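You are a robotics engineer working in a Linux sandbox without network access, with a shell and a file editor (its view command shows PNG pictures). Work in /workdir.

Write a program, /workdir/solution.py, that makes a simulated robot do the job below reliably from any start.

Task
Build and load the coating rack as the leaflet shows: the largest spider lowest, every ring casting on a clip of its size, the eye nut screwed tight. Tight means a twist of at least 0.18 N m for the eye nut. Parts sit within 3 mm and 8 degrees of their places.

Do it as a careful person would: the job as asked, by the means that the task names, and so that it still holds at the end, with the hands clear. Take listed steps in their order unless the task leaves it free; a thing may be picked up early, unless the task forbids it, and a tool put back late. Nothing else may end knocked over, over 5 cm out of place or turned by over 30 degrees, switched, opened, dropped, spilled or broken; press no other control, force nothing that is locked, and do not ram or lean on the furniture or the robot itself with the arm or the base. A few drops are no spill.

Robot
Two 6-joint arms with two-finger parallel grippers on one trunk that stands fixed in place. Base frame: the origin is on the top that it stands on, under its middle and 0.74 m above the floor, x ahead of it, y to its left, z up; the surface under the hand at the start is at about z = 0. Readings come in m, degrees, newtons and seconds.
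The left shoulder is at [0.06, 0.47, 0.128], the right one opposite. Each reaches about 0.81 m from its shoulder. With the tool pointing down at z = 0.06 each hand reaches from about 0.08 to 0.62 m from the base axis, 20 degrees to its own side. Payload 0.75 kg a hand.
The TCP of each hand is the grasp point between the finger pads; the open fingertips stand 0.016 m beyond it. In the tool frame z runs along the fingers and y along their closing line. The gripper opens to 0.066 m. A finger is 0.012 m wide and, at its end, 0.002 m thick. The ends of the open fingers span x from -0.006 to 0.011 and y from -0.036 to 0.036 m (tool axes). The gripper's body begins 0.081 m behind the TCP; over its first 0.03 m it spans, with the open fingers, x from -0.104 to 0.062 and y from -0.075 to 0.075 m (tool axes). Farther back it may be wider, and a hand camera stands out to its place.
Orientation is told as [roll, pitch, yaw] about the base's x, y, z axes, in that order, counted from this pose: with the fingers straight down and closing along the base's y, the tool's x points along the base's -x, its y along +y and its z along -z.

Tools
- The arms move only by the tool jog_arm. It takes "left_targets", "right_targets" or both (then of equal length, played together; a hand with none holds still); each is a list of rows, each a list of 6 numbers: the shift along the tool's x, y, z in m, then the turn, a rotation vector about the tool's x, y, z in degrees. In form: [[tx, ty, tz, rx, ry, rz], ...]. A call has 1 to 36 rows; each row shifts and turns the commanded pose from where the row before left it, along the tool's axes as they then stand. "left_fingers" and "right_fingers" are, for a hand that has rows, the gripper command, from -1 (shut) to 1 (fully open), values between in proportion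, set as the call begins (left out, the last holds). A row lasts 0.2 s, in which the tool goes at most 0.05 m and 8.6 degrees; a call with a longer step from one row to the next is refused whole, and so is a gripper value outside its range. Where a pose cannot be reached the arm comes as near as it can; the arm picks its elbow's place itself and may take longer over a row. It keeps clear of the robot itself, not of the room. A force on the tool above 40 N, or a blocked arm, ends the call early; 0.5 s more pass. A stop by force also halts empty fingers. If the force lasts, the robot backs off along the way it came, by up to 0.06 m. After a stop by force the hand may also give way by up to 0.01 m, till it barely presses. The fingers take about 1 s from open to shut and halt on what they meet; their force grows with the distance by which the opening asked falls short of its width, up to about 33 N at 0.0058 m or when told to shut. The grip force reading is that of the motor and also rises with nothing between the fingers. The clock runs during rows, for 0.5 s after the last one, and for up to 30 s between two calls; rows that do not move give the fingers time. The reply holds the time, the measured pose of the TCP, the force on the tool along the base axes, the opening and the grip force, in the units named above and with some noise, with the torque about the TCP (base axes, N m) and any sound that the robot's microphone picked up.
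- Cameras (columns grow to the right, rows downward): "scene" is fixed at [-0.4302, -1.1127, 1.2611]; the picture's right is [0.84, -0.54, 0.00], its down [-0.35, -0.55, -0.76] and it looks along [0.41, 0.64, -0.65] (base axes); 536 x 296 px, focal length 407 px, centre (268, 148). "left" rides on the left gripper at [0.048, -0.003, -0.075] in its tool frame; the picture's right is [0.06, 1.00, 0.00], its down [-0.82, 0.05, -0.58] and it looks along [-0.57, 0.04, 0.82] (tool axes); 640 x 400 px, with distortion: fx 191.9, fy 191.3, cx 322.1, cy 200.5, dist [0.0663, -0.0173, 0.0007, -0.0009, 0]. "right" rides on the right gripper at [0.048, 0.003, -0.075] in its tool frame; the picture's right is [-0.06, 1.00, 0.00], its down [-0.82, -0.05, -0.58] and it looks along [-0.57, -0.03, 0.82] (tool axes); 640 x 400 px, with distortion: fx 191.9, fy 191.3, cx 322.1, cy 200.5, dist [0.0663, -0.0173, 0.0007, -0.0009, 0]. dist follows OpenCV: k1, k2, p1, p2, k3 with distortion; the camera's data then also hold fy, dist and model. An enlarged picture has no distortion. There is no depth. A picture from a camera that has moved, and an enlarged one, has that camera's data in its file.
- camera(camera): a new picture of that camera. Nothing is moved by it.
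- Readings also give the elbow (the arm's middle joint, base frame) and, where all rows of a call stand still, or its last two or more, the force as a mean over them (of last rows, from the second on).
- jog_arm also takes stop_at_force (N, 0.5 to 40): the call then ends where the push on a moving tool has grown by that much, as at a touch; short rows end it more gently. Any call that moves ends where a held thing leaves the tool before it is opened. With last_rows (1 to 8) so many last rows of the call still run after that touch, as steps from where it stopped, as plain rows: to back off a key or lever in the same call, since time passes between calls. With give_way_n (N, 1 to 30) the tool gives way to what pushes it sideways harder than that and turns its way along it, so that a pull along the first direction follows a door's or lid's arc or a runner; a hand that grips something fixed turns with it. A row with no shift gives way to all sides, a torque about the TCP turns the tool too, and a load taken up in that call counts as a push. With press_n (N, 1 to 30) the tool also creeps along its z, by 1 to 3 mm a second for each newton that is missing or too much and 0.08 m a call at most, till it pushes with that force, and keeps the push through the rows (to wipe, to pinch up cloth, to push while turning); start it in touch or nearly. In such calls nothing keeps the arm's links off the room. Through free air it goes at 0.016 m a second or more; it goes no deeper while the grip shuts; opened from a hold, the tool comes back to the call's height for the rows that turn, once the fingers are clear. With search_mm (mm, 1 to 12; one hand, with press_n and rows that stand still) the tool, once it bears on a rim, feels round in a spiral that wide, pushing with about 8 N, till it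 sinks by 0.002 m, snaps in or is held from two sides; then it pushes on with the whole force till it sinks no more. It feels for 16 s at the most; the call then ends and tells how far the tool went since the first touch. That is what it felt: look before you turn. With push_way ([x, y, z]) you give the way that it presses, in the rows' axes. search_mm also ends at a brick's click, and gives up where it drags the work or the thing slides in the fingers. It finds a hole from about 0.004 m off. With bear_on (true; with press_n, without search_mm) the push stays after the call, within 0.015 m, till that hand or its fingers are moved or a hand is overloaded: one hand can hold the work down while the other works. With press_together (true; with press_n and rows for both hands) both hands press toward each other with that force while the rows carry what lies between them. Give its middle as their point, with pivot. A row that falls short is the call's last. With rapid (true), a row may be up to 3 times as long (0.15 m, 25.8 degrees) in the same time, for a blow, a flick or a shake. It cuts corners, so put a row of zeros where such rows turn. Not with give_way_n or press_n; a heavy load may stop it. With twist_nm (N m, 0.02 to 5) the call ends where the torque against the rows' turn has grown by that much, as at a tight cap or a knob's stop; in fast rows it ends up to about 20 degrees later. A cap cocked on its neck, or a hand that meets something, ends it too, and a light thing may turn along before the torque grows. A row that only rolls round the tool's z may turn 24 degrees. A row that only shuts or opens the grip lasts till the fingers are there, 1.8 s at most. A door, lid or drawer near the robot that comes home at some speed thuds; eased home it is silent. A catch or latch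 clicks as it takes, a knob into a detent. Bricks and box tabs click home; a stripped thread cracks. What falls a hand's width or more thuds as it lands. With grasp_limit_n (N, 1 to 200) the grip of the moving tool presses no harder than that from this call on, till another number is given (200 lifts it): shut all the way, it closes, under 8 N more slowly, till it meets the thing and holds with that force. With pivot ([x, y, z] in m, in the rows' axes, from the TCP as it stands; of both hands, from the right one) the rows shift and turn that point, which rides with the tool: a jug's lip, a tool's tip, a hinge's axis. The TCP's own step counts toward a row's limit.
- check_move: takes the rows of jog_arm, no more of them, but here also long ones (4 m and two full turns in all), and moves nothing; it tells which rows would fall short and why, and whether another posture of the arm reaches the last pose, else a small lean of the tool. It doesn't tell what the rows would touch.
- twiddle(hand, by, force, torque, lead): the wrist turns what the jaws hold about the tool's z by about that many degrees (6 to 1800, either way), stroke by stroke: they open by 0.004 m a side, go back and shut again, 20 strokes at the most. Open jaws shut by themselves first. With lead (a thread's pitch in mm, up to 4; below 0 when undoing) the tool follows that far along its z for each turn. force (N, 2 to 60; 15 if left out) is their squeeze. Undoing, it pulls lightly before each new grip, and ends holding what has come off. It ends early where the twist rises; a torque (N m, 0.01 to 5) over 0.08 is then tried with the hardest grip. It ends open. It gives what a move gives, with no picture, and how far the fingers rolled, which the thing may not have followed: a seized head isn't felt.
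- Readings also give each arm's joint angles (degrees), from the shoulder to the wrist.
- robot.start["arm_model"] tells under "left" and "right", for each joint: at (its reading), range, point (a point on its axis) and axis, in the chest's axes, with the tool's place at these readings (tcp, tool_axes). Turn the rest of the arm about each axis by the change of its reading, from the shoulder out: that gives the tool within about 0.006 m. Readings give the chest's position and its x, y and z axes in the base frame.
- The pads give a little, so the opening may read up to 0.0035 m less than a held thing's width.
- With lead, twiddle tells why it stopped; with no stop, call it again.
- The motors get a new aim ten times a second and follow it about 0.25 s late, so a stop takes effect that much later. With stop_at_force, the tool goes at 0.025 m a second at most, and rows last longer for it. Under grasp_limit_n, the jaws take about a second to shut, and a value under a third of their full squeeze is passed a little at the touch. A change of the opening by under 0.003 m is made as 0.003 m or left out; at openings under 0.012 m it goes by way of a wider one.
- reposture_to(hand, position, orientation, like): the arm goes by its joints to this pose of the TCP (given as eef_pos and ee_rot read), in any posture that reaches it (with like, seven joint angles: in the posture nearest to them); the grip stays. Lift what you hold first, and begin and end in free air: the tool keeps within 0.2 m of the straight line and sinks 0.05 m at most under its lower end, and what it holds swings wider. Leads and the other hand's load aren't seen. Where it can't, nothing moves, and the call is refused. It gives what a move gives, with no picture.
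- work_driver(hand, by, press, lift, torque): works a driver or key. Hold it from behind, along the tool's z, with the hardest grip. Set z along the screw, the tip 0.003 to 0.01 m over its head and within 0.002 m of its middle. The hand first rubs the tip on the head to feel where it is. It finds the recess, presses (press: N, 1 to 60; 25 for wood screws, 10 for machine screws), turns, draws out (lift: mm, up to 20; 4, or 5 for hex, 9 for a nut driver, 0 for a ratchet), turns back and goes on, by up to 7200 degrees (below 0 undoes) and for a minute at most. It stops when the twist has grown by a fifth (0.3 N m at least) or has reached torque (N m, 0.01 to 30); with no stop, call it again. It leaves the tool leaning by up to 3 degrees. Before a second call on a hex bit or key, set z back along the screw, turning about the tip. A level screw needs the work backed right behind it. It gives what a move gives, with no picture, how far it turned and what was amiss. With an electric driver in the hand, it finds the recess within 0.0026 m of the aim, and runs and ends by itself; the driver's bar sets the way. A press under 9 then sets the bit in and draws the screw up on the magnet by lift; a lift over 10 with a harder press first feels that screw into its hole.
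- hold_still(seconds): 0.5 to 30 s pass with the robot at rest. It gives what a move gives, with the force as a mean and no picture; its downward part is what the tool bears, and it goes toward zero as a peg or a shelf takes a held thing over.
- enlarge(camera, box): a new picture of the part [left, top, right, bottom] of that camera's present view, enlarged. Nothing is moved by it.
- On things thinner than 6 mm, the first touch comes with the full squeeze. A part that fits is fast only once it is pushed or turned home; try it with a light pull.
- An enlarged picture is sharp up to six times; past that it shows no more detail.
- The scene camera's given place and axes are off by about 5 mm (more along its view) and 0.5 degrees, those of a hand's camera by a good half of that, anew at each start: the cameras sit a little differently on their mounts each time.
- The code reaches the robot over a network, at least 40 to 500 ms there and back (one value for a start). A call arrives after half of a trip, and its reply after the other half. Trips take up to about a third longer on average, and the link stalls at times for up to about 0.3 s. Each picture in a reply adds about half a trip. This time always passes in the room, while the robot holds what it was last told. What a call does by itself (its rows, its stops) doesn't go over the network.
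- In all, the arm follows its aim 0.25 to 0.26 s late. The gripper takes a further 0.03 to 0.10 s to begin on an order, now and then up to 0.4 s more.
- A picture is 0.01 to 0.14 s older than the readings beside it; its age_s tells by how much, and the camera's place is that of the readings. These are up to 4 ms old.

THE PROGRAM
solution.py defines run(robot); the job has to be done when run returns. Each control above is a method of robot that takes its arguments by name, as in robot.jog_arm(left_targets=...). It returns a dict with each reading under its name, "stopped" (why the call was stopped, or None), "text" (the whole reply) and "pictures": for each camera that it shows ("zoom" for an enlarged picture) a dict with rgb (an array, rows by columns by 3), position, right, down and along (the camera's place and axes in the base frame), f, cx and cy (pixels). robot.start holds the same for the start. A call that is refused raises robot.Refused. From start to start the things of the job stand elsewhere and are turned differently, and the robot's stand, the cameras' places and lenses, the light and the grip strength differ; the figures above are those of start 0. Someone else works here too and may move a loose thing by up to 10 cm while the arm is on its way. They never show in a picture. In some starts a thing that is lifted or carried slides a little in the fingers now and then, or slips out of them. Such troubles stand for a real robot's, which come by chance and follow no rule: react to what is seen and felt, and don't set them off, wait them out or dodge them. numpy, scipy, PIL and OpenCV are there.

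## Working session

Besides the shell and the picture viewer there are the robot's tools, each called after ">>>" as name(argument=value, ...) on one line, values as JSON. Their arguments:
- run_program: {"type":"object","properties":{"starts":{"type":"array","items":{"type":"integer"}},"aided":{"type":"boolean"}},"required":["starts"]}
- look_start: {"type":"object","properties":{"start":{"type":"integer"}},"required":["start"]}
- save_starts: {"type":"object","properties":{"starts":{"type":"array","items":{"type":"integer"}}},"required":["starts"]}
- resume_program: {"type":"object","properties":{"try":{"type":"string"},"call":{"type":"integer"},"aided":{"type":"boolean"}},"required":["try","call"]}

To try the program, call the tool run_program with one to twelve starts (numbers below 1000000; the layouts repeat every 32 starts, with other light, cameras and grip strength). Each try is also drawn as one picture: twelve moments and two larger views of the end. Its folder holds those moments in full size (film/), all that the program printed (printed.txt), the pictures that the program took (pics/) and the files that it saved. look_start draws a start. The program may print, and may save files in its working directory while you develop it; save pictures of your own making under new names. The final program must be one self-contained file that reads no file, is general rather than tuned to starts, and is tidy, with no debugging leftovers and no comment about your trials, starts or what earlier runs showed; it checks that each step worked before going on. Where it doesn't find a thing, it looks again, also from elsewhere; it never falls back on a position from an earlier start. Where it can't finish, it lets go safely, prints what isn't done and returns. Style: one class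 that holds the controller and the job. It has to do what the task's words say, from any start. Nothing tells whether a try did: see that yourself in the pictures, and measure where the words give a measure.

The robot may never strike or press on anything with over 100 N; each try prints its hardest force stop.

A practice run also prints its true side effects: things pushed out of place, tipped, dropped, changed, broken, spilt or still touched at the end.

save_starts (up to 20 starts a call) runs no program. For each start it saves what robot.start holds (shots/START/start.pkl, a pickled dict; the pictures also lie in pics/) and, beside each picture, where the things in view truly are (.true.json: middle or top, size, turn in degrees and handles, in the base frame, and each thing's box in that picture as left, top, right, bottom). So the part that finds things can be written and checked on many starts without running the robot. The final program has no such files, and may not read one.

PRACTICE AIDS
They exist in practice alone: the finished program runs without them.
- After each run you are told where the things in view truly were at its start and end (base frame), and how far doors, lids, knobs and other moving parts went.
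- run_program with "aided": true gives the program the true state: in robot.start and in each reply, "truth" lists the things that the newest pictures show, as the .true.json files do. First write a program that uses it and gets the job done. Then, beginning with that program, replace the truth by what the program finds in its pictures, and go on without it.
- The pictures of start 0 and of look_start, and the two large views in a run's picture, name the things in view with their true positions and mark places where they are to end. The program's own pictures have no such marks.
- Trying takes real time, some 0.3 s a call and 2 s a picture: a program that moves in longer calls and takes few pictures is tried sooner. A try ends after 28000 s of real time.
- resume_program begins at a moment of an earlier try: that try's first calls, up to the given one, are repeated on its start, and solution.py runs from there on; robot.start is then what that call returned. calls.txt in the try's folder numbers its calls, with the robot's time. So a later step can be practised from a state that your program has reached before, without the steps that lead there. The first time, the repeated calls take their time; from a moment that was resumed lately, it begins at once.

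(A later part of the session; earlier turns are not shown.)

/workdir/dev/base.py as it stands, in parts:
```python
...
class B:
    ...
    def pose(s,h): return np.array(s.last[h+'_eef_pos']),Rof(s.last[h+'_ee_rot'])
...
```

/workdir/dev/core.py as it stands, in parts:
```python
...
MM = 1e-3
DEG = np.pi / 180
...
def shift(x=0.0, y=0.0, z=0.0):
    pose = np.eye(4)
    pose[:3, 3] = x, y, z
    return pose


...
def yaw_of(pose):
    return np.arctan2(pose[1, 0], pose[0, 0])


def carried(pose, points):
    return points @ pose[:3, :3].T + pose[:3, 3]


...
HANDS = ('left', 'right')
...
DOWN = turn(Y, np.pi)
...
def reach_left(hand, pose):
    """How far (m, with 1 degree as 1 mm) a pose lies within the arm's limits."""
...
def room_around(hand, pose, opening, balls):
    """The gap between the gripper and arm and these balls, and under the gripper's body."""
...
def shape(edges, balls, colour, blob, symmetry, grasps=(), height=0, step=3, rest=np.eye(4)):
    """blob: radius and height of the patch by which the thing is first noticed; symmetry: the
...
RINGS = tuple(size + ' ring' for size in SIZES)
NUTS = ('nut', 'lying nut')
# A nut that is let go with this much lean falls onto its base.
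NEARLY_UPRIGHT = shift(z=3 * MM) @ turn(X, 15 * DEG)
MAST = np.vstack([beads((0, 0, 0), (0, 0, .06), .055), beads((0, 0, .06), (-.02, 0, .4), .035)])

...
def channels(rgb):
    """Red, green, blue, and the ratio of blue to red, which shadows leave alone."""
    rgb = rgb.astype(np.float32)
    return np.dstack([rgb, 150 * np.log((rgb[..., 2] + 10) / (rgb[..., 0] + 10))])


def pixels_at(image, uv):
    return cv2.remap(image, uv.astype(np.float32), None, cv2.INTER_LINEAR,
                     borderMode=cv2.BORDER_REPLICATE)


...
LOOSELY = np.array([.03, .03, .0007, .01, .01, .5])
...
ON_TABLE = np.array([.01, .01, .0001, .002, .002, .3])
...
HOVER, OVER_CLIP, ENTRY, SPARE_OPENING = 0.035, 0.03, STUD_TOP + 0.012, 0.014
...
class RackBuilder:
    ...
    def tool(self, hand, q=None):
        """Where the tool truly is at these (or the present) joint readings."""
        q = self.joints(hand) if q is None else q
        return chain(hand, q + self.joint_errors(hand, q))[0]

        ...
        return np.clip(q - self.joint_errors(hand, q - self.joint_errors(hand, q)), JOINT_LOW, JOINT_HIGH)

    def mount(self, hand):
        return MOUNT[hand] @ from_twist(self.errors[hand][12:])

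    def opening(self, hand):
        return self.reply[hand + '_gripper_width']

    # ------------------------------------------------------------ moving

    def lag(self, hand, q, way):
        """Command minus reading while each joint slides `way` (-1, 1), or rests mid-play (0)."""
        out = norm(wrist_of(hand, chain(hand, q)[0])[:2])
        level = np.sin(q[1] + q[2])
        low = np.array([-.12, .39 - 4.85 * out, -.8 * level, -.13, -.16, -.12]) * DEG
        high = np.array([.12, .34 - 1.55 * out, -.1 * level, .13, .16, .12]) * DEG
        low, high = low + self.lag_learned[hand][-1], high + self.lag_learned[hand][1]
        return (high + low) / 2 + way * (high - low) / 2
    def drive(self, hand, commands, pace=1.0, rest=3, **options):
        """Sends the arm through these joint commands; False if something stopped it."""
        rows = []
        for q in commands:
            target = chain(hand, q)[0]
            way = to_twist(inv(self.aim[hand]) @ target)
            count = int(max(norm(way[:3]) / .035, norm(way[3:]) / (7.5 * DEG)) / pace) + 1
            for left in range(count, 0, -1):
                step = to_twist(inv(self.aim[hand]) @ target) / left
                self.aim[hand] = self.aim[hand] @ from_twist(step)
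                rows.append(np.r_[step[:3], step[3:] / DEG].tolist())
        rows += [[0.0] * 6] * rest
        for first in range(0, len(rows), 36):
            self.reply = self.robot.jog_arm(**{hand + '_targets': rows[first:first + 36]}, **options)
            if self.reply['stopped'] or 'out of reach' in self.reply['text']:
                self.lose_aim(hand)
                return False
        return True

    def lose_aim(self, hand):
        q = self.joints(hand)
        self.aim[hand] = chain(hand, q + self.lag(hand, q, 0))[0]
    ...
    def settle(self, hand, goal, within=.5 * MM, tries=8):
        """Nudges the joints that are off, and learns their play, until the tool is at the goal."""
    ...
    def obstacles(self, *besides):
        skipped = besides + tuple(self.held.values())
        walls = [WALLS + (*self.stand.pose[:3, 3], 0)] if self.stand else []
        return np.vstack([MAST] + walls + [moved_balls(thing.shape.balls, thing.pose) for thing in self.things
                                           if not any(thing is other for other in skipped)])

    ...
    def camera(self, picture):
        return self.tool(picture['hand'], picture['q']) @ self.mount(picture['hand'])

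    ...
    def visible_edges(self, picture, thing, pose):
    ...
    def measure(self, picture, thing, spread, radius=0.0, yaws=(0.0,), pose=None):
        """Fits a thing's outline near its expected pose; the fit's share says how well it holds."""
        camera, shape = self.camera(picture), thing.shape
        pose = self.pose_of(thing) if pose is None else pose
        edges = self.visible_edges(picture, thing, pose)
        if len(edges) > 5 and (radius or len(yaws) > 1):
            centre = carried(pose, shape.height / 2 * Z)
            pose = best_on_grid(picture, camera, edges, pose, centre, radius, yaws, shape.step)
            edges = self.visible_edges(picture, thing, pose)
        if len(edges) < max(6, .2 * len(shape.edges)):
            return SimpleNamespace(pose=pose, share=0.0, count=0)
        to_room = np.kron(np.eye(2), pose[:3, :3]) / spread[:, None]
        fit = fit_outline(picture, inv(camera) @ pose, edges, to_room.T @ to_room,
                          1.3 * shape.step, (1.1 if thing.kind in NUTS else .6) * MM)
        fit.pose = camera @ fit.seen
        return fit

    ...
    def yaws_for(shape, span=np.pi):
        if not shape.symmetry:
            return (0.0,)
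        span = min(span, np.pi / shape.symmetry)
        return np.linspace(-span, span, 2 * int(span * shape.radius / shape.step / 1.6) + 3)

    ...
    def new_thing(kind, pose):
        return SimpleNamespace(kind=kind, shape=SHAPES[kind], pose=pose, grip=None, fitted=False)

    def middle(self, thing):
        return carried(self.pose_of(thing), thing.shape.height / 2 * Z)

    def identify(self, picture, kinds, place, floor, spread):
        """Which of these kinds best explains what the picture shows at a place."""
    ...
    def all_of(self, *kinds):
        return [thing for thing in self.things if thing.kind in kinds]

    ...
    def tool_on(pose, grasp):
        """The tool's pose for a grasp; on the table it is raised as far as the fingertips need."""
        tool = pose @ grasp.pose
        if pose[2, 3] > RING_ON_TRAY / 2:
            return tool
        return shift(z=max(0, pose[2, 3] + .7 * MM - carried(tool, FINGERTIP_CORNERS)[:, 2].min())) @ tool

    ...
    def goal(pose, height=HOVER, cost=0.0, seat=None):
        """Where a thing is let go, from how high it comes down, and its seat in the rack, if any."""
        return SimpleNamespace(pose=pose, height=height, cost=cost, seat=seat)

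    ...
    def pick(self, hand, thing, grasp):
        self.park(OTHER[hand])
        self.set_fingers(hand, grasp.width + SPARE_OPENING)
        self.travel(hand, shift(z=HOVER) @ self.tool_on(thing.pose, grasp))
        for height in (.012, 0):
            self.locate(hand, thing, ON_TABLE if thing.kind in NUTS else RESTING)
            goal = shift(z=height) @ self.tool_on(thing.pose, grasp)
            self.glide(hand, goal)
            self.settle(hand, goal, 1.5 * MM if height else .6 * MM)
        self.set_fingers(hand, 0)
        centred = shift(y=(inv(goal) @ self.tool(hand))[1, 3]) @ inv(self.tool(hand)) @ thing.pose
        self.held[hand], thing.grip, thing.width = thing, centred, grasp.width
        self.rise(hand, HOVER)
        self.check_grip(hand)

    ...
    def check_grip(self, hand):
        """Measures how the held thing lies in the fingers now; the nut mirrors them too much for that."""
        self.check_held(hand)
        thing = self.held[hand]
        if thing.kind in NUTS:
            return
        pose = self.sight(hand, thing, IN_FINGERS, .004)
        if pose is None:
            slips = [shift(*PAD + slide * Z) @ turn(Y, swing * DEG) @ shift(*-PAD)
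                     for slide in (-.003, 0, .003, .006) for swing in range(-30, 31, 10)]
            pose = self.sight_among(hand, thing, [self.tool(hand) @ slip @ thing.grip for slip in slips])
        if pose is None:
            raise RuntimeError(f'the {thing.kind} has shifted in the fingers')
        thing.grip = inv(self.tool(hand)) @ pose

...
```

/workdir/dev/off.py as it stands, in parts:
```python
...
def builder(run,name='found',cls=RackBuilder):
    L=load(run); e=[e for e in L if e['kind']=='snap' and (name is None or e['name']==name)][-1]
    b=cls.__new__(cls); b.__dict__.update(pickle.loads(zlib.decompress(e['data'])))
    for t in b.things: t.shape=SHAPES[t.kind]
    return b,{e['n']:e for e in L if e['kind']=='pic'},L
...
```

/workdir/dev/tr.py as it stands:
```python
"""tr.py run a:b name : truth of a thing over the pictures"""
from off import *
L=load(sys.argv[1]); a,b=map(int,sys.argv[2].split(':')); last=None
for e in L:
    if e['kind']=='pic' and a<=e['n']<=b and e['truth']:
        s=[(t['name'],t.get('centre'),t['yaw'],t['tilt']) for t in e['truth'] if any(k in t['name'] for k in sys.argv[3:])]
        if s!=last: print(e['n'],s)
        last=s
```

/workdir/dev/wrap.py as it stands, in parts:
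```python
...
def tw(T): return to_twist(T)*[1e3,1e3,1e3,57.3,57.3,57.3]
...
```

View /workdir/view/a.png

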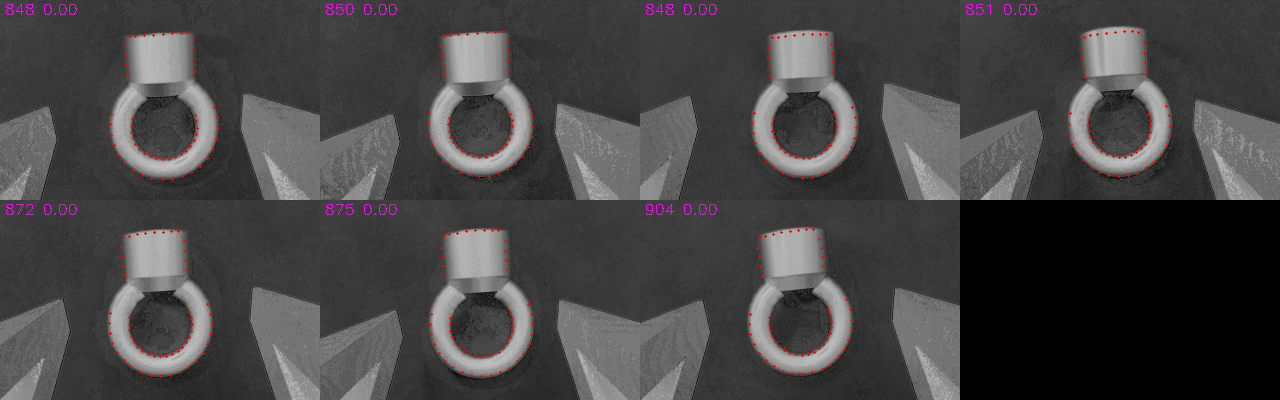

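```bash
cd /workdir; cat > dev/ed.py <<'P'
def sub(f,a,b):
    s=open('/workdir/src/'+f).read(); assert s.count(a)==1,(f,a,s.count(a))
    open('/workdir/src/'+f,'w').write(s.replace(a,b))
def cut(f,a,b,new):
    s=open('/workdir/src/'+f).read(); i=s.index(a); j=s.index(b,i) if b else len(s)
    open('/workdir/src/'+f,'w').write(s[:i]+new+s[j:])
P
cd dev; python3 - <<'P'
from ed import *
sub('c_vision.py','def pixels_at(','''def shrunk(picture, scale):
    rgb = cv2.resize(picture['rgb'], None, fx=scale, fy=scale, interpolation=cv2.INTER_AREA)
    lens = {key: picture[key] * scale for key in ('f', 'fy', 'cx', 'cy') if key in picture}
    return dict(picture, rgb=rgb, image=channels(rgb), **lens)


def pixels_at(''')
sub('e_seeing.py','''        edges = self.visible_edges(picture, thing, pose)
        if len(edges) > 5''','''        if thing.kind in NUTS:
            picture = shrunk(picture, min(1.0, norm(camera[:3, 3] - pose[:3, 3]) / picture['f'] / NUT_PIXEL))
        edges = self.visible_edges(picture, thing, pose)
        if len(edges) > 5''')
sub('b_shapes.py',"NUTS = ('nut', 'lying nut')\n","NUTS = ('nut', 'lying nut')\n# The nut's edges are soft, and show best in pixels of this size.\nNUT_PIXEL = .6 * MM\n")
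sub('d_motion.py','''                return True
            step = damped''','''                return True
            if self.bearing(hand):
                return False
            step = damped''')
sub('d_motion.py','''    # ------------------------------------------------------------ moving
''','''    def bearing(self, hand):
        """Whether the hand presses on something, beyond what the joints' friction feigns."""
        return self.reply[hand + '_wrist_force'][2] > 10

    # ------------------------------------------------------------ moving
''')
sub('g_hands.py','''            self.settle(hand, goal, 1.5 * MM if height else .6 * MM)
''','''            self.settle(hand, goal, 1.5 * MM if height else .6 * MM)
            if self.bearing(hand) and self.tool(hand)[2, 3] > goal[2, 3] + 3 * MM:
                raise RuntimeError(f'the fingers do not get down round the {thing.kind}')
''')
P
cd ..; sed -i 's/uv=f.outline.uv.astype(.f2.) if f.count else None/uv=(f.outline.uv*(max(1,picture["f"]*NUT_PIXEL\/norm(s.camera(picture)[:3,3]-f.pose[:3,3])) if thing.kind in NUTS else 1)).astype("f2") if f.count else None/' dev/wrap.py; dev/build.sh dev/full.py; cat > dev/w4.py <<'P'
from off import *
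import core,glob,os
for run in ['030_start0','030_start12','030_start13','030_start2','030_start23','030_start31','030_start4','034_start2','028_start0','028_start11','028_start7','029_start11']:
    try: b,P,L=builder(run,None)
    except Exception: continue
    b.things=[t for t in b.things if t.kind in('stand','tray')]; b.held=dict.fromkeys(HANDS)
    by={}
    for e in L:
        if e['kind']=='fit' and e['what'] in NUTS: by.setdefault(e['n'],[]).append(e)
    for n,fs in by.items():
        f=max(fs,key=lambda e:e['share'])
        if f['share']<.6 or 'dist' in P[n]['pic']: continue
        p=picture(P[n]); out=[]
        for k in NUTS:
            t=b.new_thing(k,f['pose']); mid=carried(f['pose'],.024*Z)
            if k==f['what']:
                fit=b.measure(p,t,ON_TABLE,.006,b.yaws_for(t.shape,.12)); out.append('%s %.2f->%.2f %d %s'%(k,f['share'],fit.share,fit.count,tw(inv(f['pose'])@fit.pose).round(1)))
        s,t=b.identify(p,NUTS,mid,0,LOOSELY); 
        print(run,n,*out,'| id',t.kind,'%.2f'%s)
P
cd dev; python3 w4.py
```

```text
030_start0 107 lying nut 0.93->0.91 51 [ 0.  -0.  -0.  -0.  -0.2  0. ] | id lying nut 0.93
030_start12 100 lying nut 0.94->0.98 55 [ 0.1  0.   0.  -0.  -0.1  0. ] | id lying nut 1.00
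030_start13 92 nut 0.68->0.70 19 [ 0. -0.  0.  0. -0. -0.] | id nut 0.37
030_start13 99 lying nut 0.88->0.86 48 [ 0.1  0.   0.1 -0.  -0.3  0.1] | id lying nut 0.88
030_start13 782 lying nut 0.88->0.93 52 [-1.2 -0.  -0.1  0.   1.7 -0.4] | id lying nut 0.95
030_start13 787 lying nut 0.88->0.95 53 [ 0.6  0.   0.  -0.  -1.6  0.3] | id lying nut 0.95
030_start13 802 nut 0.83->0.96 44 [-0.1 -0.1  0.   0.  -0.   0.6] | id nut 0.98
030_start13 805 nut 0.85->0.91 43 [-0.2 -0.3 -0.   0.1 -0.   0.5] | id nut 0.94
030_start2 101 lying nut 0.96->0.96 54 [-0.1 -0.  -0.1  0.   0.4 -0.1] | id lying nut 0.96
030_start2 848 lying nut 0.84->0.98 55 [-0.4  0.   0.1  0.   0.6 -0.1] | id lying nut 1.00
030_start2 850 lying nut 0.88->1.00 56 [ 0.4  0.   0.1 -0.  -0.9  0.2] | id lying nut 1.00
030_start2 868 nut 0.87->0.96 44 [ 0.1  0.1  0.  -0.  -0.  -0.7] | id nut 0.93
030_start2 871 nut 0.89->0.91 42 [ 0.1  0.1  0.  -0.   0.   2. ] | id nut 0.96
030_start23 99 nut 0.97->0.97 37 [-0.1  0.   0.   0.  -0.  -0.6] | id nut 0.97
030_start23 671 nut 0.82->0.91 40 [-0.  -0.1  0.   0.  -0.  -3.7] | id nut 0.91
030_start23 676 nut 0.82->0.96 43 [-0.1 -0.  -0.  -0.   0.   0.2] | id nut 0.91
030_start23 692 nut 0.83->0.83 38 [-0.  -0.6 -0.   0.   0.  -0. ] | id nut 0.84
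030_start23 696 nut 0.69->0.80 35 [-0.1  0.1 -0.  -0.   0.  -0.9] | id nut 0.82
030_start31 128 nut 0.90->0.81 17 [ 0.  -0.   0.   0.  -0.   6.8] | id nut 0.57
030_start31 137 nut 0.95->0.98 42 [-0.  -0.   0.   0.   0.   0.7] | id nut 0.95
030_start31 746 nut 0.80->0.93 40 [-0.1  0.   0.  -0.   0.   0.9] | id nut 0.89
030_start31 748 nut 0.82->0.93 43 [-0.1 -0.   0.   0.  -0.   1.7] | id nut 0.93
030_start31 763 nut 0.83->0.91 43 [-0.1 -0.2 -0.   0.1  0.  -0.3] | id nut 0.91
030_start31 767 nut 0.85->0.94 44 [-0.1  0.  -0.   0.  -0.  -1.2] | id nut 0.91
030_start4 100 lying nut 0.93->0.84 47 [ 0.  -0.  -0.1 -0.  -0.1  0. ] | id lying nut 0.84
030_start4 863 lying nut 0.88->0.96 54 [-0.5  0.   0.  -0.   0.8 -0.2] | id lying nut 0.98
030_start4 867 lying nut 0.88->0.98 55 [-0.1  0.   0.  -0.   0.1 -0. ] | id lying nut 0.98
030_start4 882 nut 0.83->0.96 44 [0.1 0.1 0.  0.  0.  1.2] | id nut 0.96
030_start4 884 nut 0.84->0.93 42 [ 0.1  0.1  0.  -0.   0.   2.5] | id nut 0.93
034_start2 848 lying nut 0.84->1.00 56 [-0.2 -0.1 -0.5 -0.   0.9 -0.2] | id lying nut 1.00
034_start2 851 lying nut 0.77->1.00 56 [-0.5 -0.1 -0.5 -0.   1.2 -0.3] | id lying nut 1.00
034_start2 869 lying nut 0.93->0.93 52 [-0.2 -0.  -0.  -0.   0.3 -0.1] | id lying nut 0.91
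034_start2 872 lying nut 0.89->1.00 56 [ 0.1 -0.1 -0.4 -0.  -0.4  0.1] | id lying nut 0.98
034_start2 875 lying nut 0.79->0.75 42 [-4.1  0.1  0.4 -0.   8.2 -1.6] | id lying nut 1.00
034_start2 901 lying nut 0.89->0.91 51 [-2.5  0.   0.  -0.   4.6 -1. ] | id lying nut 0.89
034_start2 904 lying nut 0.79->1.00 56 [-5.8  0.1  0.4 -0.  11.  -2.3] | id lying nut 1.00
034_start2 907 lying nut 0.68->0.95 53 [-3.1  1.3  6.  -0.  -0.4  0.1] | id lying nut 0.91
034_start2 926 nut 0.89->0.93 43 [-0.2 -0.1  0.  -0.  -0.   2.1] | id nut 0.96
034_start2 928 nut 0.83->0.91 42 [-0.1  0.   0.   0.  -0.   1.5] | id nut 0.93
028_start0 101 lying nut 0.91->0.93 52 [-0. -0. -0.  0.  0. -0.] | id lying nut 0.93
028_start11 97 lying nut 0.95->0.93 52 [-0.  -0.  -0.  -0.   0.1 -0. ] | id lying nut 0.93
028_start11 693 lying nut 0.84->0.93 52 [-0.7  0.   0.1  0.   1.  -0.2] | id lying nut 0.95
028_start11 696 lying nut 0.86->0.93 52 [-0.4 -0.  -0.1  0.   0.5 -0.1] | id lying nut 0.91
028_start11 707 lying nut 0.85->1.00 49 [ 0.3 -0.  -0.1 -0.  -0.7  0.1] | id lying nut 0.16
028_start11 725 nut 0.80->0.85 39 [-0.1  0.   0.  -0.  -0.  -0.7] | id nut 0.88
028_start11 728 nut 0.74->0.72 33 [-0.1 -0.1 -0.   0.   0.   0.1] | id nut 0.78
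028_start11 738 nut 0.70->0.67 22 [ 0.  -0.  -0.   0.  -0.   0.2] | id nut 0.10
028_start11 784 nut 1.00->1.00 40 [ 0.  -0.   0.  -0.   0.  -0.9] | id nut 1.00
028_start11 788 nut 0.93->0.96 43 [-0.1 -0.1 -0.   0.1 -0.   0.1] | id nut 0.98
028_start11 791 nut 0.82->0.91 41 [-0.1 -0.1 -0.   0.  -0.   0.5] | id nut 0.91
028_start11 804 nut 0.71->0.57 20 [ 0.  -0.  -0.  -0.3 -0.1 -2.7] | id nut 0.30
028_start11 819 nut 0.98->0.98 44 [ 0.   0.   0.  -0.  -0.  -1.5] | id nut 1.00
028_start11 822 nut 0.91->0.93 42 [-0.1 -0.  -0.   0.   0.  -1.5] | id nut 0.96
028_start11 828 nut 0.91->0.93 43 [-0.1 -0.1 -0.   0.   0.  -0.4] | id nut 0.98
028_start11 840 nut 0.75->0.82 31 [ 0.  -0.1  0.  -0.   0.  -1.2] | id nut 0.18
028_start7 101 nut 1.00->1.00 38 [0.  0.  0.  0.  0.  0.2] | id nut 1.00
029_start11 693 lying nut 0.89->0.95 53 [-0.1  0.   0.1  0.  -0.1  0. ] | id lying nut 0.95
029_start11 696 lying nut 0.89->0.93 52 [-0.3 -0.  -0.   0.   0.4 -0.1] | id lying nut 0.91
029_start11 713 nut 0.85->0.89 41 [-0.1  0.   0.  -0.   0.   0.2] | id nut 0.91
029_start11 716 nut 0.85->0.74 34 [-0.1 -0.1  0.   0.   0.  -0.2] | id nut 0.80
```

>>> run_program(starts=[1,3,5,6,7,8,9,10], aided=true)

```text
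start 1: the program ran to its end; ended at 1569 s after 751 calls; force stops 0; side effects: none; picture: runs/035_start1/film.png
truly, at the start (base frame, m): spacer middle [0.601, -0.206, 0.008], turned -52.0 degrees; large spider middle [0.285, -0.175, 0.01], turned -45.0 degrees; large ring casting middle [0.21, 0.464, 0.023], turned 5.0 degrees; large ring casting middle [0.215, 0.398, 0.023], turned 5.0 degrees; large ring casting middle [0.221, 0.332, 0.023], turned 5.0 degrees; large ring casting middle [0.227, 0.266, 0.023], turned 5.0 degrees; spacer middle [0.426, -0.416, 0.008], turned 50.0 degrees; medium spider middle [0.267, -0.35, 0.01], turned -48.0 degrees; medium ring casting middle [0.287, 0.47, 0.023], turned 5.0 degrees; medium ring casting middle [0.293, 0.405, 0.023], turned 5.0 degrees; medium ring casting middle [0.299, 0.339, 0.023], turned 5.0 degrees; medium ring casting middle [0.305, 0.273, 0.023], turned 5.0 degrees; spacer middle [0.49, -0.434, 0.008], turned 146.0 degrees; small spider middle [0.445, -0.155, 0.01], turned -45.0 degrees; small ring casting middle [0.355, 0.476, 0.023], turned 5.0 degrees; small ring casting middle [0.361, 0.41, 0.023], turned 5.0 degrees
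truly, at the end (base frame, m): spacer middle [0.309, 0.062, 0.098], turned -23.0 degrees; large spider middle [0.309, 0.061, 0.044], turned 89.0 degrees; large ring casting middle [0.308, 0.137, 0.039], turned 89.0 degrees; large ring casting middle [0.384, 0.062, 0.039], turned 0.0 degrees; large ring casting middle [0.309, -0.013, 0.039], turned -91.0 degrees; large ring casting middle [0.234, 0.061, 0.039], turned 179.0 degrees; spacer middle [0.309, 0.061, 0.026], turned -18.0 degrees; medium spider middle [0.309, 0.061, 0.08], turned -137.0 degrees; medium ring casting middle [0.265, 0.018, 0.075], turned -137.0 degrees; medium ring casting middle [0.266, 0.105, 0.075], turned 133.0 degrees; medium ring casting middle [0.353, 0.106, 0.075], turned 43.0 degrees; medium ring casting middle [0.352, 0.018, 0.075], turned -47.0 degrees; spacer middle [0.309, 0.062, 0.062], turned 79.0 degrees; small spider middle [0.309, 0.062, 0.116], turned -3.0 degrees; small ring casting middle [0.308, 0.012, 0.111], turned -94.0 degrees; small ring casting middle [0.31, 0.112, 0.111], turned 87.0 degrees
104S 136LS 167LR 190LR 212LR 234LR 256S  [274 rack [-1.3 -2.8  0.   0.   0.  -0. ]]
286MS 317MR 337MR 357MR 379MR 400S 433SS 461SR 484SR 505SR  [517 grip [-0.8  1.4  3.2  1.1  2.1  2.3]]
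524SR  [537 grip [-3.8 -1.4  2.5 -0.7  7.8  1.7]]
549C 571N  |13 |9 |9 |9 |23 |26  -3 7 1 5 3 5 4 7 5 4 7 6 8 11 14 14 15 15 15 18 24 25 16 24 28 29 base 0.03
The rack is built and loaded, its eye nut tight.
cpu 35 calls 751

start 3: the program ran to its end; ended at 1681 s after 804 calls; force stops 0; side effects: none; picture: runs/035_start3/film.png
truly, at the start (base frame, m): spacer middle [0.473, -0.285, 0.008], turned -92.0 degrees; large spider middle [0.285, -0.175, 0.01], turned -45.0 degrees; large ring casting middle [0.231, 0.406, 0.023], turned 11.0 degrees; large ring casting middle [0.244, 0.342, 0.023], turned 11.0 degrees; large ring casting middle [0.257, 0.277, 0.023], turned 11.0 degrees; large ring casting middle [0.27, 0.212, 0.023], turned 11.0 degrees; spacer middle [0.462, -0.329, 0.008], turned 169.0 degrees; medium spider middle [0.27, -0.345, 0.01], turned -45.0 degrees; medium ring casting middle [0.308, 0.421, 0.023], turned 11.0 degrees; medium ring casting middle [0.321, 0.357, 0.023], turned 11.0 degrees; medium ring casting middle [0.334, 0.292, 0.023], turned 11.0 degrees; medium ring casting middle [0.347, 0.227, 0.023], turned 11.0 degrees; spacer middle [0.445, -0.414, 0.008], turned 60.0 degrees; small spider middle [0.445, -0.155, 0.01], turned -45.0 degrees; small ring casting middle [0.375, 0.435, 0.023], turned 11.0 degrees; small ring casting middle [0.388, 0.37, 0.023], turned 11.0 degrees
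truly, at the end (base frame, m): spacer middle [0.31, 0.061, 0.098], turned -153.0 degrees; large spider middle [0.31, 0.06, 0.044], turned 88.0 degrees; large ring casting middle [0.385, 0.059, 0.039], turned -2.0 degrees; large ring casting middle [0.31, -0.015, 0.039], turned -92.0 degrees; large ring casting middle [0.235, 0.06, 0.039], turned 178.0 degrees; large ring casting middle [0.31, 0.135, 0.039], turned 88.0 degrees; spacer middle [0.309, 0.061, 0.026], turned 110.0 degrees; medium spider middle [0.31, 0.06, 0.08], turned -136.0 degrees; medium ring casting middle [0.266, 0.104, 0.075], turned 134.0 degrees; medium ring casting middle [0.354, 0.104, 0.075], turned 42.0 degrees; medium ring casting middle [0.354, 0.017, 0.075], turned -46.0 degrees; medium ring casting middle [0.266, 0.016, 0.075], turned -136.0 degrees; spacer middle [0.31, 0.061, 0.062], turned -4.0 degrees; small spider middle [0.309, 0.06, 0.116], turned -3.0 degrees; small ring casting middle [0.36, 0.059, 0.111], turned -3.0 degrees; small ring casting middle [0.309, 0.01, 0.111], turned -93.0 degrees
111S 147LS 181LR 203LR 225LR 245LR 267S 300MS 333MR 355MR 376MR 399MR 418S 451SS 477SR 499SR  [511 grip [-2.6  1.4  4.2  0.6  0.1  0.9]]
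520SR 547SR 573C 596LN> 615N  |8 |9 |9 |9 |9 |23 |15  2 11 11 12 17 14 18 20 19 24 20 25 25 29 28 base 0.03
The rack is built and loaded, its eye nut tight.
cpu 51 calls 804

start 5: the program ran to its end; ended at 1630 s after 841 calls; force stops 0; side effects: none; picture: runs/035_start5/film.png
truly, at the start (base frame, m): spacer middle [0.438, -0.493, 0.008], turned 179.0 degrees; large spider middle [0.285, -0.275, 0.01], turned -45.0 degrees; large ring casting middle [0.174, 0.282, 0.023], turned 13.0 degrees; large ring casting middle [0.189, 0.218, 0.023], turned 13.0 degrees; large ring casting middle [0.204, 0.154, 0.023], turned 13.0 degrees; large ring casting middle [0.219, 0.09, 0.023], turned 13.0 degrees; spacer middle [0.464, -0.376, 0.008], turned -87.0 degrees; medium spider middle [0.27, -0.445, 0.01], turned -45.0 degrees; medium ring casting middle [0.25, 0.3, 0.023], turned 13.0 degrees; medium ring casting middle [0.265, 0.236, 0.023], turned 13.0 degrees; medium ring casting middle [0.28, 0.172, 0.023], turned 13.0 degrees; medium ring casting middle [0.295, 0.107, 0.023], turned 13.0 degrees; spacer middle [0.453, -0.55, 0.008], turned 163.0 degrees; small spider middle [0.521, -0.242, 0.01], turned -38.0 degrees; small ring casting middle [0.316, 0.315, 0.023], turned 13.0 degrees; small ring casting middle [0.331, 0.251, 0.023], turned 13.0 degrees
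truly, at the end (base frame, m): spacer middle [0.309, -0.042, 0.062], turned 56.0 degrees; large spider middle [0.309, -0.041, 0.044], turned 178.0 degrees; large ring casting middle [0.31, 0.035, 0.039], turned 87.0 degrees; large ring casting middle [0.234, -0.039, 0.039], turned 177.0 degrees; large ring casting middle [0.383, -0.042, 0.039], turned -3.0 degrees; large ring casting middle [0.307, -0.116, 0.039], turned -93.0 degrees; spacer middle [0.309, -0.041, 0.098], turned 29.0 degrees; medium spider middle [0.309, -0.041, 0.08], turned -137.0 degrees; medium ring casting middle [0.353, 0.002, 0.075], turned 42.0 degrees; medium ring casting middle [0.264, -0.084, 0.075], turned -137.0 degrees; medium ring casting middle [0.352, -0.085, 0.075], turned -47.0 degrees; medium ring casting middle [0.265, 0.003, 0.075], turned 132.0 degrees; spacer middle [0.309, -0.04, 0.026], turned 94.0 degrees; small spider middle [0.309, -0.041, 0.116], turned -4.0 degrees; small ring casting middle [0.259, -0.039, 0.111], turned 174.0 degrees; small ring casting middle [0.358, -0.044, 0.111], turned -4.0 degrees
102S 133LS 161LR 185LR> 206LR 227LR> 245LR 270LR 295S Trying again: the spacer has shifted in the fingers.
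 [310 put away]
319S  [330 grip [-6.2 -0.9  5.5 -0.7  7.7  0.1]]
 [332 grip [ 6.2  1.1 -4.9  0.8 -7.8 -0.1]]
342MS 366MR> 384MR 404MR> 427MR 448MR 470MR 493S 521SS 548SR 568SR 592SR 618SR 643C 665N  |8 |9 |9 |9 |9 |23 |10  6 3 3 12 11 19 20 25 28 32 base 0.04
The rack is built and loaded, its eye nut tight.
cpu 67 calls 841

start 6: the program ran to its end; ended at 1497 s after 847 calls; force stops 0; side effects: none; picture: runs/035_start6/film.png
truly, at the start (base frame, m): spacer middle [0.395, -0.397, 0.008], turned -75.0 degrees; large spider middle [0.277, -0.281, 0.01], turned -52.0 degrees; large ring casting middle [0.221, 0.367, 0.023], turned -25.0 degrees; large ring casting middle [0.193, 0.307, 0.023], turned -25.0 degrees; large ring casting middle [0.165, 0.247, 0.023], turned -25.0 degrees; large ring casting middle [0.136, 0.188, 0.023], turned -25.0 degrees; spacer middle [0.478, -0.553, 0.008], turned -178.0 degrees; medium spider middle [0.254, -0.553, 0.01], turned -109.0 degrees; medium ring casting middle [0.292, 0.333, 0.023], turned -25.0 degrees; medium ring casting middle [0.263, 0.274, 0.023], turned -25.0 degrees; medium ring casting middle [0.235, 0.214, 0.023], turned -25.0 degrees; medium ring casting middle [0.207, 0.154, 0.023], turned -25.0 degrees; spacer middle [0.577, -0.383, 0.008], turned -19.0 degrees; small spider middle [0.445, -0.255, 0.01], turned -45.0 degrees; small ring casting middle [0.353, 0.304, 0.023], turned -25.0 degrees; small ring casting middle [0.325, 0.244, 0.023], turned -25.0 degrees
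truly, at the end (base frame, m): spacer middle [0.309, -0.041, 0.026], turned -169.0 degrees; large spider middle [0.309, -0.041, 0.044], turned 179.0 degrees; large ring casting middle [0.309, 0.034, 0.039], turned 89.0 degrees; large ring casting middle [0.233, -0.041, 0.039], turned 179.0 degrees; large ring casting middle [0.383, -0.04, 0.039], turned -1.0 degrees; large ring casting middle [0.309, -0.116, 0.039], turned -91.0 degrees; spacer middle [0.309, -0.041, 0.062], turned -29.0 degrees; medium spider middle [0.309, -0.041, 0.08], turned 133.0 degrees; medium ring casting middle [0.265, 0.003, 0.075], turned 133.0 degrees; medium ring casting middle [0.353, 0.003, 0.075], turned 43.0 degrees; medium ring casting middle [0.352, -0.086, 0.075], turned -47.0 degrees; medium ring casting middle [0.265, -0.084, 0.075], turned -137.0 degrees; spacer middle [0.309, -0.041, 0.098], turned 41.0 degrees; small spider middle [0.309, -0.041, 0.116], turned -5.0 degrees; small ring casting middle [0.359, -0.043, 0.111], turned -4.0 degrees; small ring casting middle [0.259, -0.038, 0.111], turned 174.0 degrees
100S 129LS 157LR> 176LR  [196 grip [-1.9 -0.1 -3.6 -0.1  2.1  0.6]]
207LR> 223LR> 239LR 262LR  [276 rack [-3.5  0.6  0.   0.   0.  -0.5]]
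282LR 300S  [317 rack [2.3 2.6 0.  0.  0.  0. ]]
333MS 362MR> 382MR 406MR> 423MR 449MR  [462 rack [-1.7  3.1  0.   0.   0.  -0.6]]
469MR 492S 524SS 546SR 573SR 597SR 617SR 645C 670N  |8 |9 |9 |9 |9 |23 |13  6 7 10 12 19 18 20 21 18 23 24 30 32 base 0.04
The rack is built and loaded, its eye nut tight.
cpu 60 calls 847

start 7: the program ran to its end; ended at 1778 s after 887 calls; force stops 0; side effects: none; picture: runs/035_start7/film.png
truly, at the start (base frame, m): spacer middle [0.411, -0.5, 0.008], turned -77.0 degrees; large spider middle [0.285, -0.375, 0.01], turned -45.0 degrees; large ring casting middle [0.128, 0.227, 0.023], turned -3.0 degrees; large ring casting middle [0.124, 0.161, 0.023], turned -3.0 degrees; large ring casting middle [0.121, 0.096, 0.023], turned -3.0 degrees; large ring casting middle [0.117, 0.03, 0.023], turned -3.0 degrees; spacer middle [0.466, -0.587, 0.008], turned -82.0 degrees; medium spider middle [0.241, -0.528, 0.01], turned -52.0 degrees; medium ring casting middle [0.206, 0.223, 0.023], turned -3.0 degrees; medium ring casting middle [0.202, 0.157, 0.023], turned -3.0 degrees; medium ring casting middle [0.198, 0.091, 0.023], turned -3.0 degrees; medium ring casting middle [0.195, 0.025, 0.023], turned -3.0 degrees; spacer middle [0.439, -0.629, 0.008], turned -95.0 degrees; small spider middle [0.445, -0.355, 0.01], turned -45.0 degrees; small ring casting middle [0.274, 0.218, 0.023], turned -3.0 degrees; small ring casting middle [0.27, 0.153, 0.023], turned -3.0 degrees
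truly, at the end (base frame, m): spacer middle [0.31, -0.139, 0.098], turned -168.0 degrees; large spider middle [0.31, -0.138, 0.044], turned 89.0 degrees; large ring casting middle [0.31, -0.064, 0.039], turned 89.0 degrees; large ring casting middle [0.386, -0.139, 0.039], turned -1.0 degrees; large ring casting middle [0.31, -0.213, 0.039], turned -91.0 degrees; large ring casting middle [0.236, -0.139, 0.039], turned 179.0 degrees; spacer middle [0.31, -0.139, 0.062], turned 174.0 degrees; medium spider middle [0.31, -0.139, 0.08], turned 133.0 degrees; medium ring casting middle [0.267, -0.094, 0.075], turned 133.0 degrees; medium ring casting middle [0.355, -0.095, 0.075], turned 43.0 degrees; medium ring casting middle [0.354, -0.183, 0.075], turned -47.0 degrees; medium ring casting middle [0.266, -0.182, 0.075], turned -137.0 degrees; spacer middle [0.311, -0.139, 0.026], turned -38.0 degrees; small spider middle [0.31, -0.138, 0.116], turned 87.0 degrees; small ring casting middle [0.36, -0.14, 0.111], turned -2.0 degrees; small ring casting middle [0.309, -0.188, 0.111], turned -92.0 degrees
101S 127LS 154LR 174LR 196LR> 214LR 237LR 258S Trying again: the spacer has shifted in the fingers.
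 [274 put away]
284S 308MS 334MR 355MR 384MR> 405MR 431MR 456S Trying again: the spacer has shifted in the fingers.
 [472 put away]
482S 511SS 535SR 553SR 572SR> 592SR 616SR> 637SR Trying again: the small ring has shifted in the fingers.
 [656 put away]
669SR 689C 717N  |15 |9 |9 |9 |23 |18  5 3 4 5 4 2 6 5 12 10 18 20 18 24 24 28 29 33 base 0.04
The rack is built and loaded, its eye nut tight.
cpu 72 calls 887

start 8: the program ran to its end; ended at 1900 s after 991 calls; force stops 0; side effects: none; picture: runs/035_start8/film.png
truly, at the start (base frame, m): spacer middle [0.579, -0.157, 0.008], turned -27.0 degrees; large spider middle [0.285, -0.075, 0.01], turned -45.0 degrees; large ring casting middle [0.217, 0.588, 0.023], turned 0.0 degrees; large ring casting middle [0.218, 0.522, 0.023], turned 0.0 degrees; large ring casting middle [0.218, 0.456, 0.023], turned 0.0 degrees; large ring casting middle [0.218, 0.39, 0.023], turned 0.0 degrees; spacer middle [0.333, -0.424, 0.008], turned -164.0 degrees; medium spider middle [0.23, -0.271, 0.01], turned -49.0 degrees; medium ring casting middle [0.295, 0.588, 0.023], turned 0.0 degrees; medium ring casting middle [0.296, 0.522, 0.023], turned 0.0 degrees; medium ring casting middle [0.296, 0.456, 0.023], turned 0.0 degrees; medium ring casting middle [0.296, 0.39, 0.023], turned 0.0 degrees; spacer middle [0.479, -0.312, 0.008], turned -78.0 degrees; small spider middle [0.445, -0.055, 0.01], turned -45.0 degrees; small ring casting middle [0.363, 0.588, 0.023], turned 0.0 degrees; small ring casting middle [0.364, 0.522, 0.023], turned 0.0 degrees
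truly, at the end (base frame, m): spacer middle [0.309, 0.161, 0.098], turned -165.0 degrees; large spider middle [0.31, 0.161, 0.044], turned -1.0 degrees; large ring casting middle [0.384, 0.161, 0.039], turned -2.0 degrees; large ring casting middle [0.309, 0.236, 0.039], turned 89.0 degrees; large ring casting middle [0.235, 0.16, 0.039], turned 179.0 degrees; large ring casting middle [0.31, 0.086, 0.039], turned -91.0 degrees; spacer middle [0.309, 0.161, 0.062], turned 45.0 degrees; medium spider middle [0.31, 0.161, 0.08], turned -136.0 degrees; medium ring casting middle [0.354, 0.117, 0.075], turned -46.0 degrees; medium ring casting middle [0.354, 0.205, 0.075], turned 44.0 degrees; medium ring casting middle [0.266, 0.117, 0.075], turned -137.0 degrees; medium ring casting middle [0.266, 0.205, 0.075], turned 133.0 degrees; small spider middle [0.31, 0.161, 0.116], turned -2.0 degrees; small ring casting middle [0.26, 0.162, 0.111], turned 178.0 degrees; small ring casting middle [0.361, 0.16, 0.111], turned -2.0 degrees; small ring casting middle [0.31, 0.11, 0.111], turned -92.0 degrees
101S> 118S 148LS 178LR 200LR 224LR 243LR 265S> 283S Trying again: the spacer has shifted in the fingers.
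 [300 put away]
310S 332MS> 350MS 377MR 395MR 414MR 433MR 457S> 480S 507SS 532SR 552SR 573SR  [586 grip [-2.3 -1.1  3.8  0.6  1.9 -0.2]]
592SR  [606 grip [-2.9 -0.1 -2.5  2.2 15.4  0.3]]
Trying again: the small ring does not go over its clip.
 [615 put away]
625SR  [639 grip [-3.1 -2.2 -4.  -0.2 14.5  0.6]]
 [643 find rack]
Trying again: the small ring does not go over its clip.
 [651 put away]
664SR Trying again: the small ring has shifted in the fingers.
 [680 put away]
693SR Trying again: the small ring has shifted in the fingers.
 [705 put away]
715SR 737C> 753C   # 762 jog_arm STOPPED stopped in row 6 (left hand): the held thing left the tool; the commanded pose is now the measured one []
Trying again: the collar is not in the fingers.
 [762 put away]
770C 797LN> 812N  |11 |9 |9 |9 |23 |28  9 7 3 6 3 2 4 6 2 1 7 4 5 7 2 2 6 8 10 14 16 19 16 19 27 27 27 31 base 0.04
The rack is built and loaded, its eye nut tight.
cpu 111 calls 991

start 9: the program ran to its end; ended at 1022 s after 535 calls; force stops 0; side effects: none; picture: runs/035_start9/film.png
truly, at the start (base frame, m): spacer middle [0.487, -0.295, 0.008], turned -115.0 degrees; large spider middle [0.285, -0.175, 0.01], turned -45.0 degrees; large ring casting middle [0.303, 0.463, 0.023], turned -18.0 degrees; large ring casting middle [0.282, 0.401, 0.023], turned -18.0 degrees; large ring casting middle [0.262, 0.338, 0.023], turned -18.0 degrees; large ring casting middle [0.241, 0.275, 0.023], turned -18.0 degrees; spacer middle [0.395, -0.333, 0.008], turned -90.0 degrees; medium spider middle [0.245, -0.368, 0.01], turned -42.0 degrees; medium ring casting middle [0.377, 0.439, 0.023], turned -18.0 degrees; medium ring casting middle [0.356, 0.376, 0.023], turned -18.0 degrees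; medium ring casting middle [0.336, 0.314, 0.023], turned -18.0 degrees; medium ring casting middle [0.315, 0.251, 0.023], turned -18.0 degrees; spacer middle [0.366, -0.526, 0.008], turned 66.0 degrees; small spider middle [0.445, -0.155, 0.01], turned -45.0 degrees; small ring casting middle [0.441, 0.418, 0.023], turned -18.0 degrees; small ring casting middle [0.421, 0.355, 0.023], turned -18.0 degrees
truly, at the end (base frame, m): spacer middle [0.309, 0.06, 0.098], turned -24.0 degrees; large spider middle [0.31, 0.06, 0.044], turned 92.0 degrees; large ring casting middle [0.384, 0.064, 0.039], turned 1.0 degrees; large ring casting middle [0.314, -0.015, 0.039], turned -88.0 degrees; large ring casting middle [0.235, 0.056, 0.039], turned -179.0 degrees; spacer middle [0.31, 0.06, 0.062], turned -3.0 degrees; medium spider middle [0.31, 0.06, 0.08], turned 135.0 degrees; medium ring casting middle [0.352, 0.105, 0.075], turned 45.0 degrees; medium ring casting middle [0.267, 0.014, 0.075], turned -134.0 degrees; medium ring casting middle [0.355, 0.017, 0.075], turned -44.0 degrees; medium ring casting middle [0.265, 0.102, 0.075], turned 136.0 degrees; spacer middle [0.31, 0.06, 0.026], turned 6.0 degrees; small spider middle [0.31, 0.06, 0.116], turned 0.0 degrees; small ring casting middle [0.36, 0.061, 0.111], turned 0.0 degrees; small ring casting middle [0.26, 0.059, 0.111], turned -179.0 degrees; small ring casting middle [0.311, 0.01, 0.111], turned -90.0 degrees
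98S 131LS 159LR 183LR 205LR 224LR 246S 271MS 298MR 318MR 338MR 361MR 378S 406SS 436SR 460SR  [475 grip [-2.5  2.1  3.2  2.2  2.   3. ]]
483SR 507SR Stopping: no hand can get at the collar.
Not done: 1 x collar not fitted, eye nut not tight.
cpu 28 calls 535

start 10: the program ran to its end; ended at 1657 s after 905 calls; force stops 0; side effects: none; picture: runs/035_start10/film.png
truly, at the start (base frame, m): spacer middle [0.49, -0.45, 0.008], turned 92.0 degrees; large spider middle [0.285, -0.175, 0.01], turned -45.0 degrees; large ring casting middle [0.225, 0.464, 0.023], turned 10.0 degrees; large ring casting middle [0.237, 0.399, 0.023], turned 10.0 degrees; large ring casting middle [0.249, 0.334, 0.023], turned 10.0 degrees; large ring casting middle [0.261, 0.269, 0.023], turned 10.0 degrees; spacer middle [0.462, -0.401, 0.008], turned -29.0 degrees; medium spider middle [0.268, -0.351, 0.01], turned -47.0 degrees; medium ring casting middle [0.302, 0.478, 0.023], turned 10.0 degrees; medium ring casting middle [0.313, 0.413, 0.023], turned 10.0 degrees; medium ring casting middle [0.325, 0.348, 0.023], turned 10.0 degrees; medium ring casting middle [0.337, 0.283, 0.023], turned 10.0 degrees; spacer middle [0.41, -0.362, 0.008], turned -97.0 degrees; small spider middle [0.445, -0.155, 0.01], turned -45.0 degrees; small ring casting middle [0.368, 0.49, 0.023], turned 10.0 degrees; small ring casting middle [0.38, 0.425, 0.023], turned 10.0 degrees
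truly, at the end (base frame, m): spacer middle [0.309, 0.061, 0.026], turned 53.0 degrees; large spider middle [0.309, 0.062, 0.044], turned 88.0 degrees; large ring casting middle [0.384, 0.061, 0.039], turned -3.0 degrees; large ring casting middle [0.311, 0.136, 0.039], turned 87.0 degrees; large ring casting middle [0.308, -0.014, 0.039], turned -93.0 degrees; large ring casting middle [0.234, 0.063, 0.039], turned 178.0 degrees; spacer middle [0.309, 0.062, 0.062], turned -95.0 degrees; medium spider middle [0.309, 0.062, 0.08], turned -138.0 degrees; medium ring casting middle [0.267, 0.106, 0.075], turned 131.0 degrees; medium ring casting middle [0.354, 0.105, 0.075], turned 43.0 degrees; medium ring casting middle [0.352, 0.017, 0.075], turned -48.0 degrees; medium ring casting middle [0.264, 0.019, 0.075], turned -137.0 degrees; spacer middle [0.309, 0.062, 0.098], turned -13.0 degrees; small spider middle [0.309, 0.062, 0.116], turned -3.0 degrees; small ring casting middle [0.308, 0.012, 0.111], turned -94.0 degrees; small ring casting middle [0.26, 0.063, 0.111], turned 175.0 degrees
100S 132LS 164LR  [180 rack [-2.1  2.2  0.   0.   0.   0. ]]
186LR 209LR 233LR 255S  [272 rack [-0.1 -4.2  0.   0.   0.   0. ]]
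286MS 311MR 334MR 357MR 377MR Trying again: the medium ring does not go over its clip.
 [403 put away]
419MR  [431 rack [ 1.8 -2.5  0.   0.   0.   0. ]]
439S 464SS 495SR 522SR 542SR 568SR 590C 614LN> 630LN>   # 641 jog_arm STOPPED stopped in row 4 (right hand): the held thing left the tool; the commanded pose is now the measured one []
Trying again: the lying nut is not in the fingers.
 [641 put away]
649LN>   # 659 jog_arm STOPPED stopped in row 4 (right hand): the held thing left the tool; the commanded pose is now the measured one []
Trying again: the lying nut is not in the fingers.
 [659 put away]
667LN> 680LN> 695LN> 709LN> 726N  |8 |9 |9 |9 |9 [852 rack [ 1.5 -2.6  0.   0.   0.  -0. ]]
 |23 |13  3 3 10 11 10 9 15 20 22 23 23 25 33 base 0.04
The rack is built and loaded, its eye nut tight.
cpu 140 calls 905
```

```bash
cd /workdir; cat dev/st.py; ls runs | tail -9; cat > dev/w5.py <<'P'
from off import *
b,P,L=builder('035_start9',None)
print([ (t.kind,(b.middle(t)*1e3).round()) for t in b.things if not t.fitted])
t=b.all_of('collar')[0]; balls=b.obstacles(t)
for h in HANDS:
    rows=[]
    for g in t.shape.grasps:
        p=b.tool_on(t.pose,g); ps=(p,shift(z=HOVER)@p)
        rows.append((min(reach_left(h,q) for q in ps)*1e3,min(room_around(h,q,g.width+SPARE_OPENING,balls) for q in ps)*1e3,yaw_of(p@DOWN)/DEG,np.arcsin(p[2,0])/DEG))
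    rows=np.array(rows); print(h,rows[np.argsort(-np.minimum(rows[:,0],rows[:,1]))[:6]].round(0))
P
cd dev; python3 w5.py; python3 tr.py 035_start9 0:535 collar
```

```text
from off import *
for run in sys.argv[1:]:
    L=load(run); S=[e for e in L if e['kind']=='settle']
    c=np.array([e['calls'] for e in S]); d=np.array([norm(e['err'][:3]) for e in S])
    print(run,len(S),'calls',np.bincount(c),'err p50 %.2f p90 %.2f max %.2f'%(np.median(d),np.percentile(d,90),d.max()),'bad at',[(e['n'],round(norm(e['err'][:3]),1)) for e in S if norm(e['err'][:3])>1.6])
    b=builder(run,None)[0]
    for h in HANDS: print('   ',h,b.lag_learned[h][1]/DEG,b.lag_learned[h][-1]/DEG)
    for what in ('confirm','grip'):
        N=[e for e in L if e['kind']=='note' and e['what']==what and e['off'] is not None]
        for k in ('spacer','spider','ring','collar','nut'):
            o=np.array([e['off'] for e in N if k in e['thing']])
            if len(o) and what=='confirm': print('   ',what,k,len(o),'max',np.abs(o).max(0).round(1))
034_start2
035_start1
035_start10
035_start3
035_start5
035_start6
035_start7
035_start8
035_start9
[('stand', array([310.,  62.,   0.])), ('tray', array([336., 348.,   0.])), ('leaflet', array([510., 139.,   0.])), ('collar', array([411.,  43.,   5.])), ('lying nut', array([ 457., -379.,    9.]))]
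left [[ -3.  -4. 120.  -9.]
 [ -2.  -4. 120.  -0.]
 [ -3.  -4. -30.   9.]
 [ 18.  -4. -60.   0.]
 [ -4.  -4. -60.   9.]
 [  3.  -5. 150.  -9.]]
right [[  9.   1. 120. -45.]
 [  8.  -2. -60.  36.]
 [  8.  -4. 120. -36.]
 [  0.  -4. 120. -27.]
 [  2.  -4. -60.  27.]
 [ 19.  -5. -90.  27.]]
9 []
```

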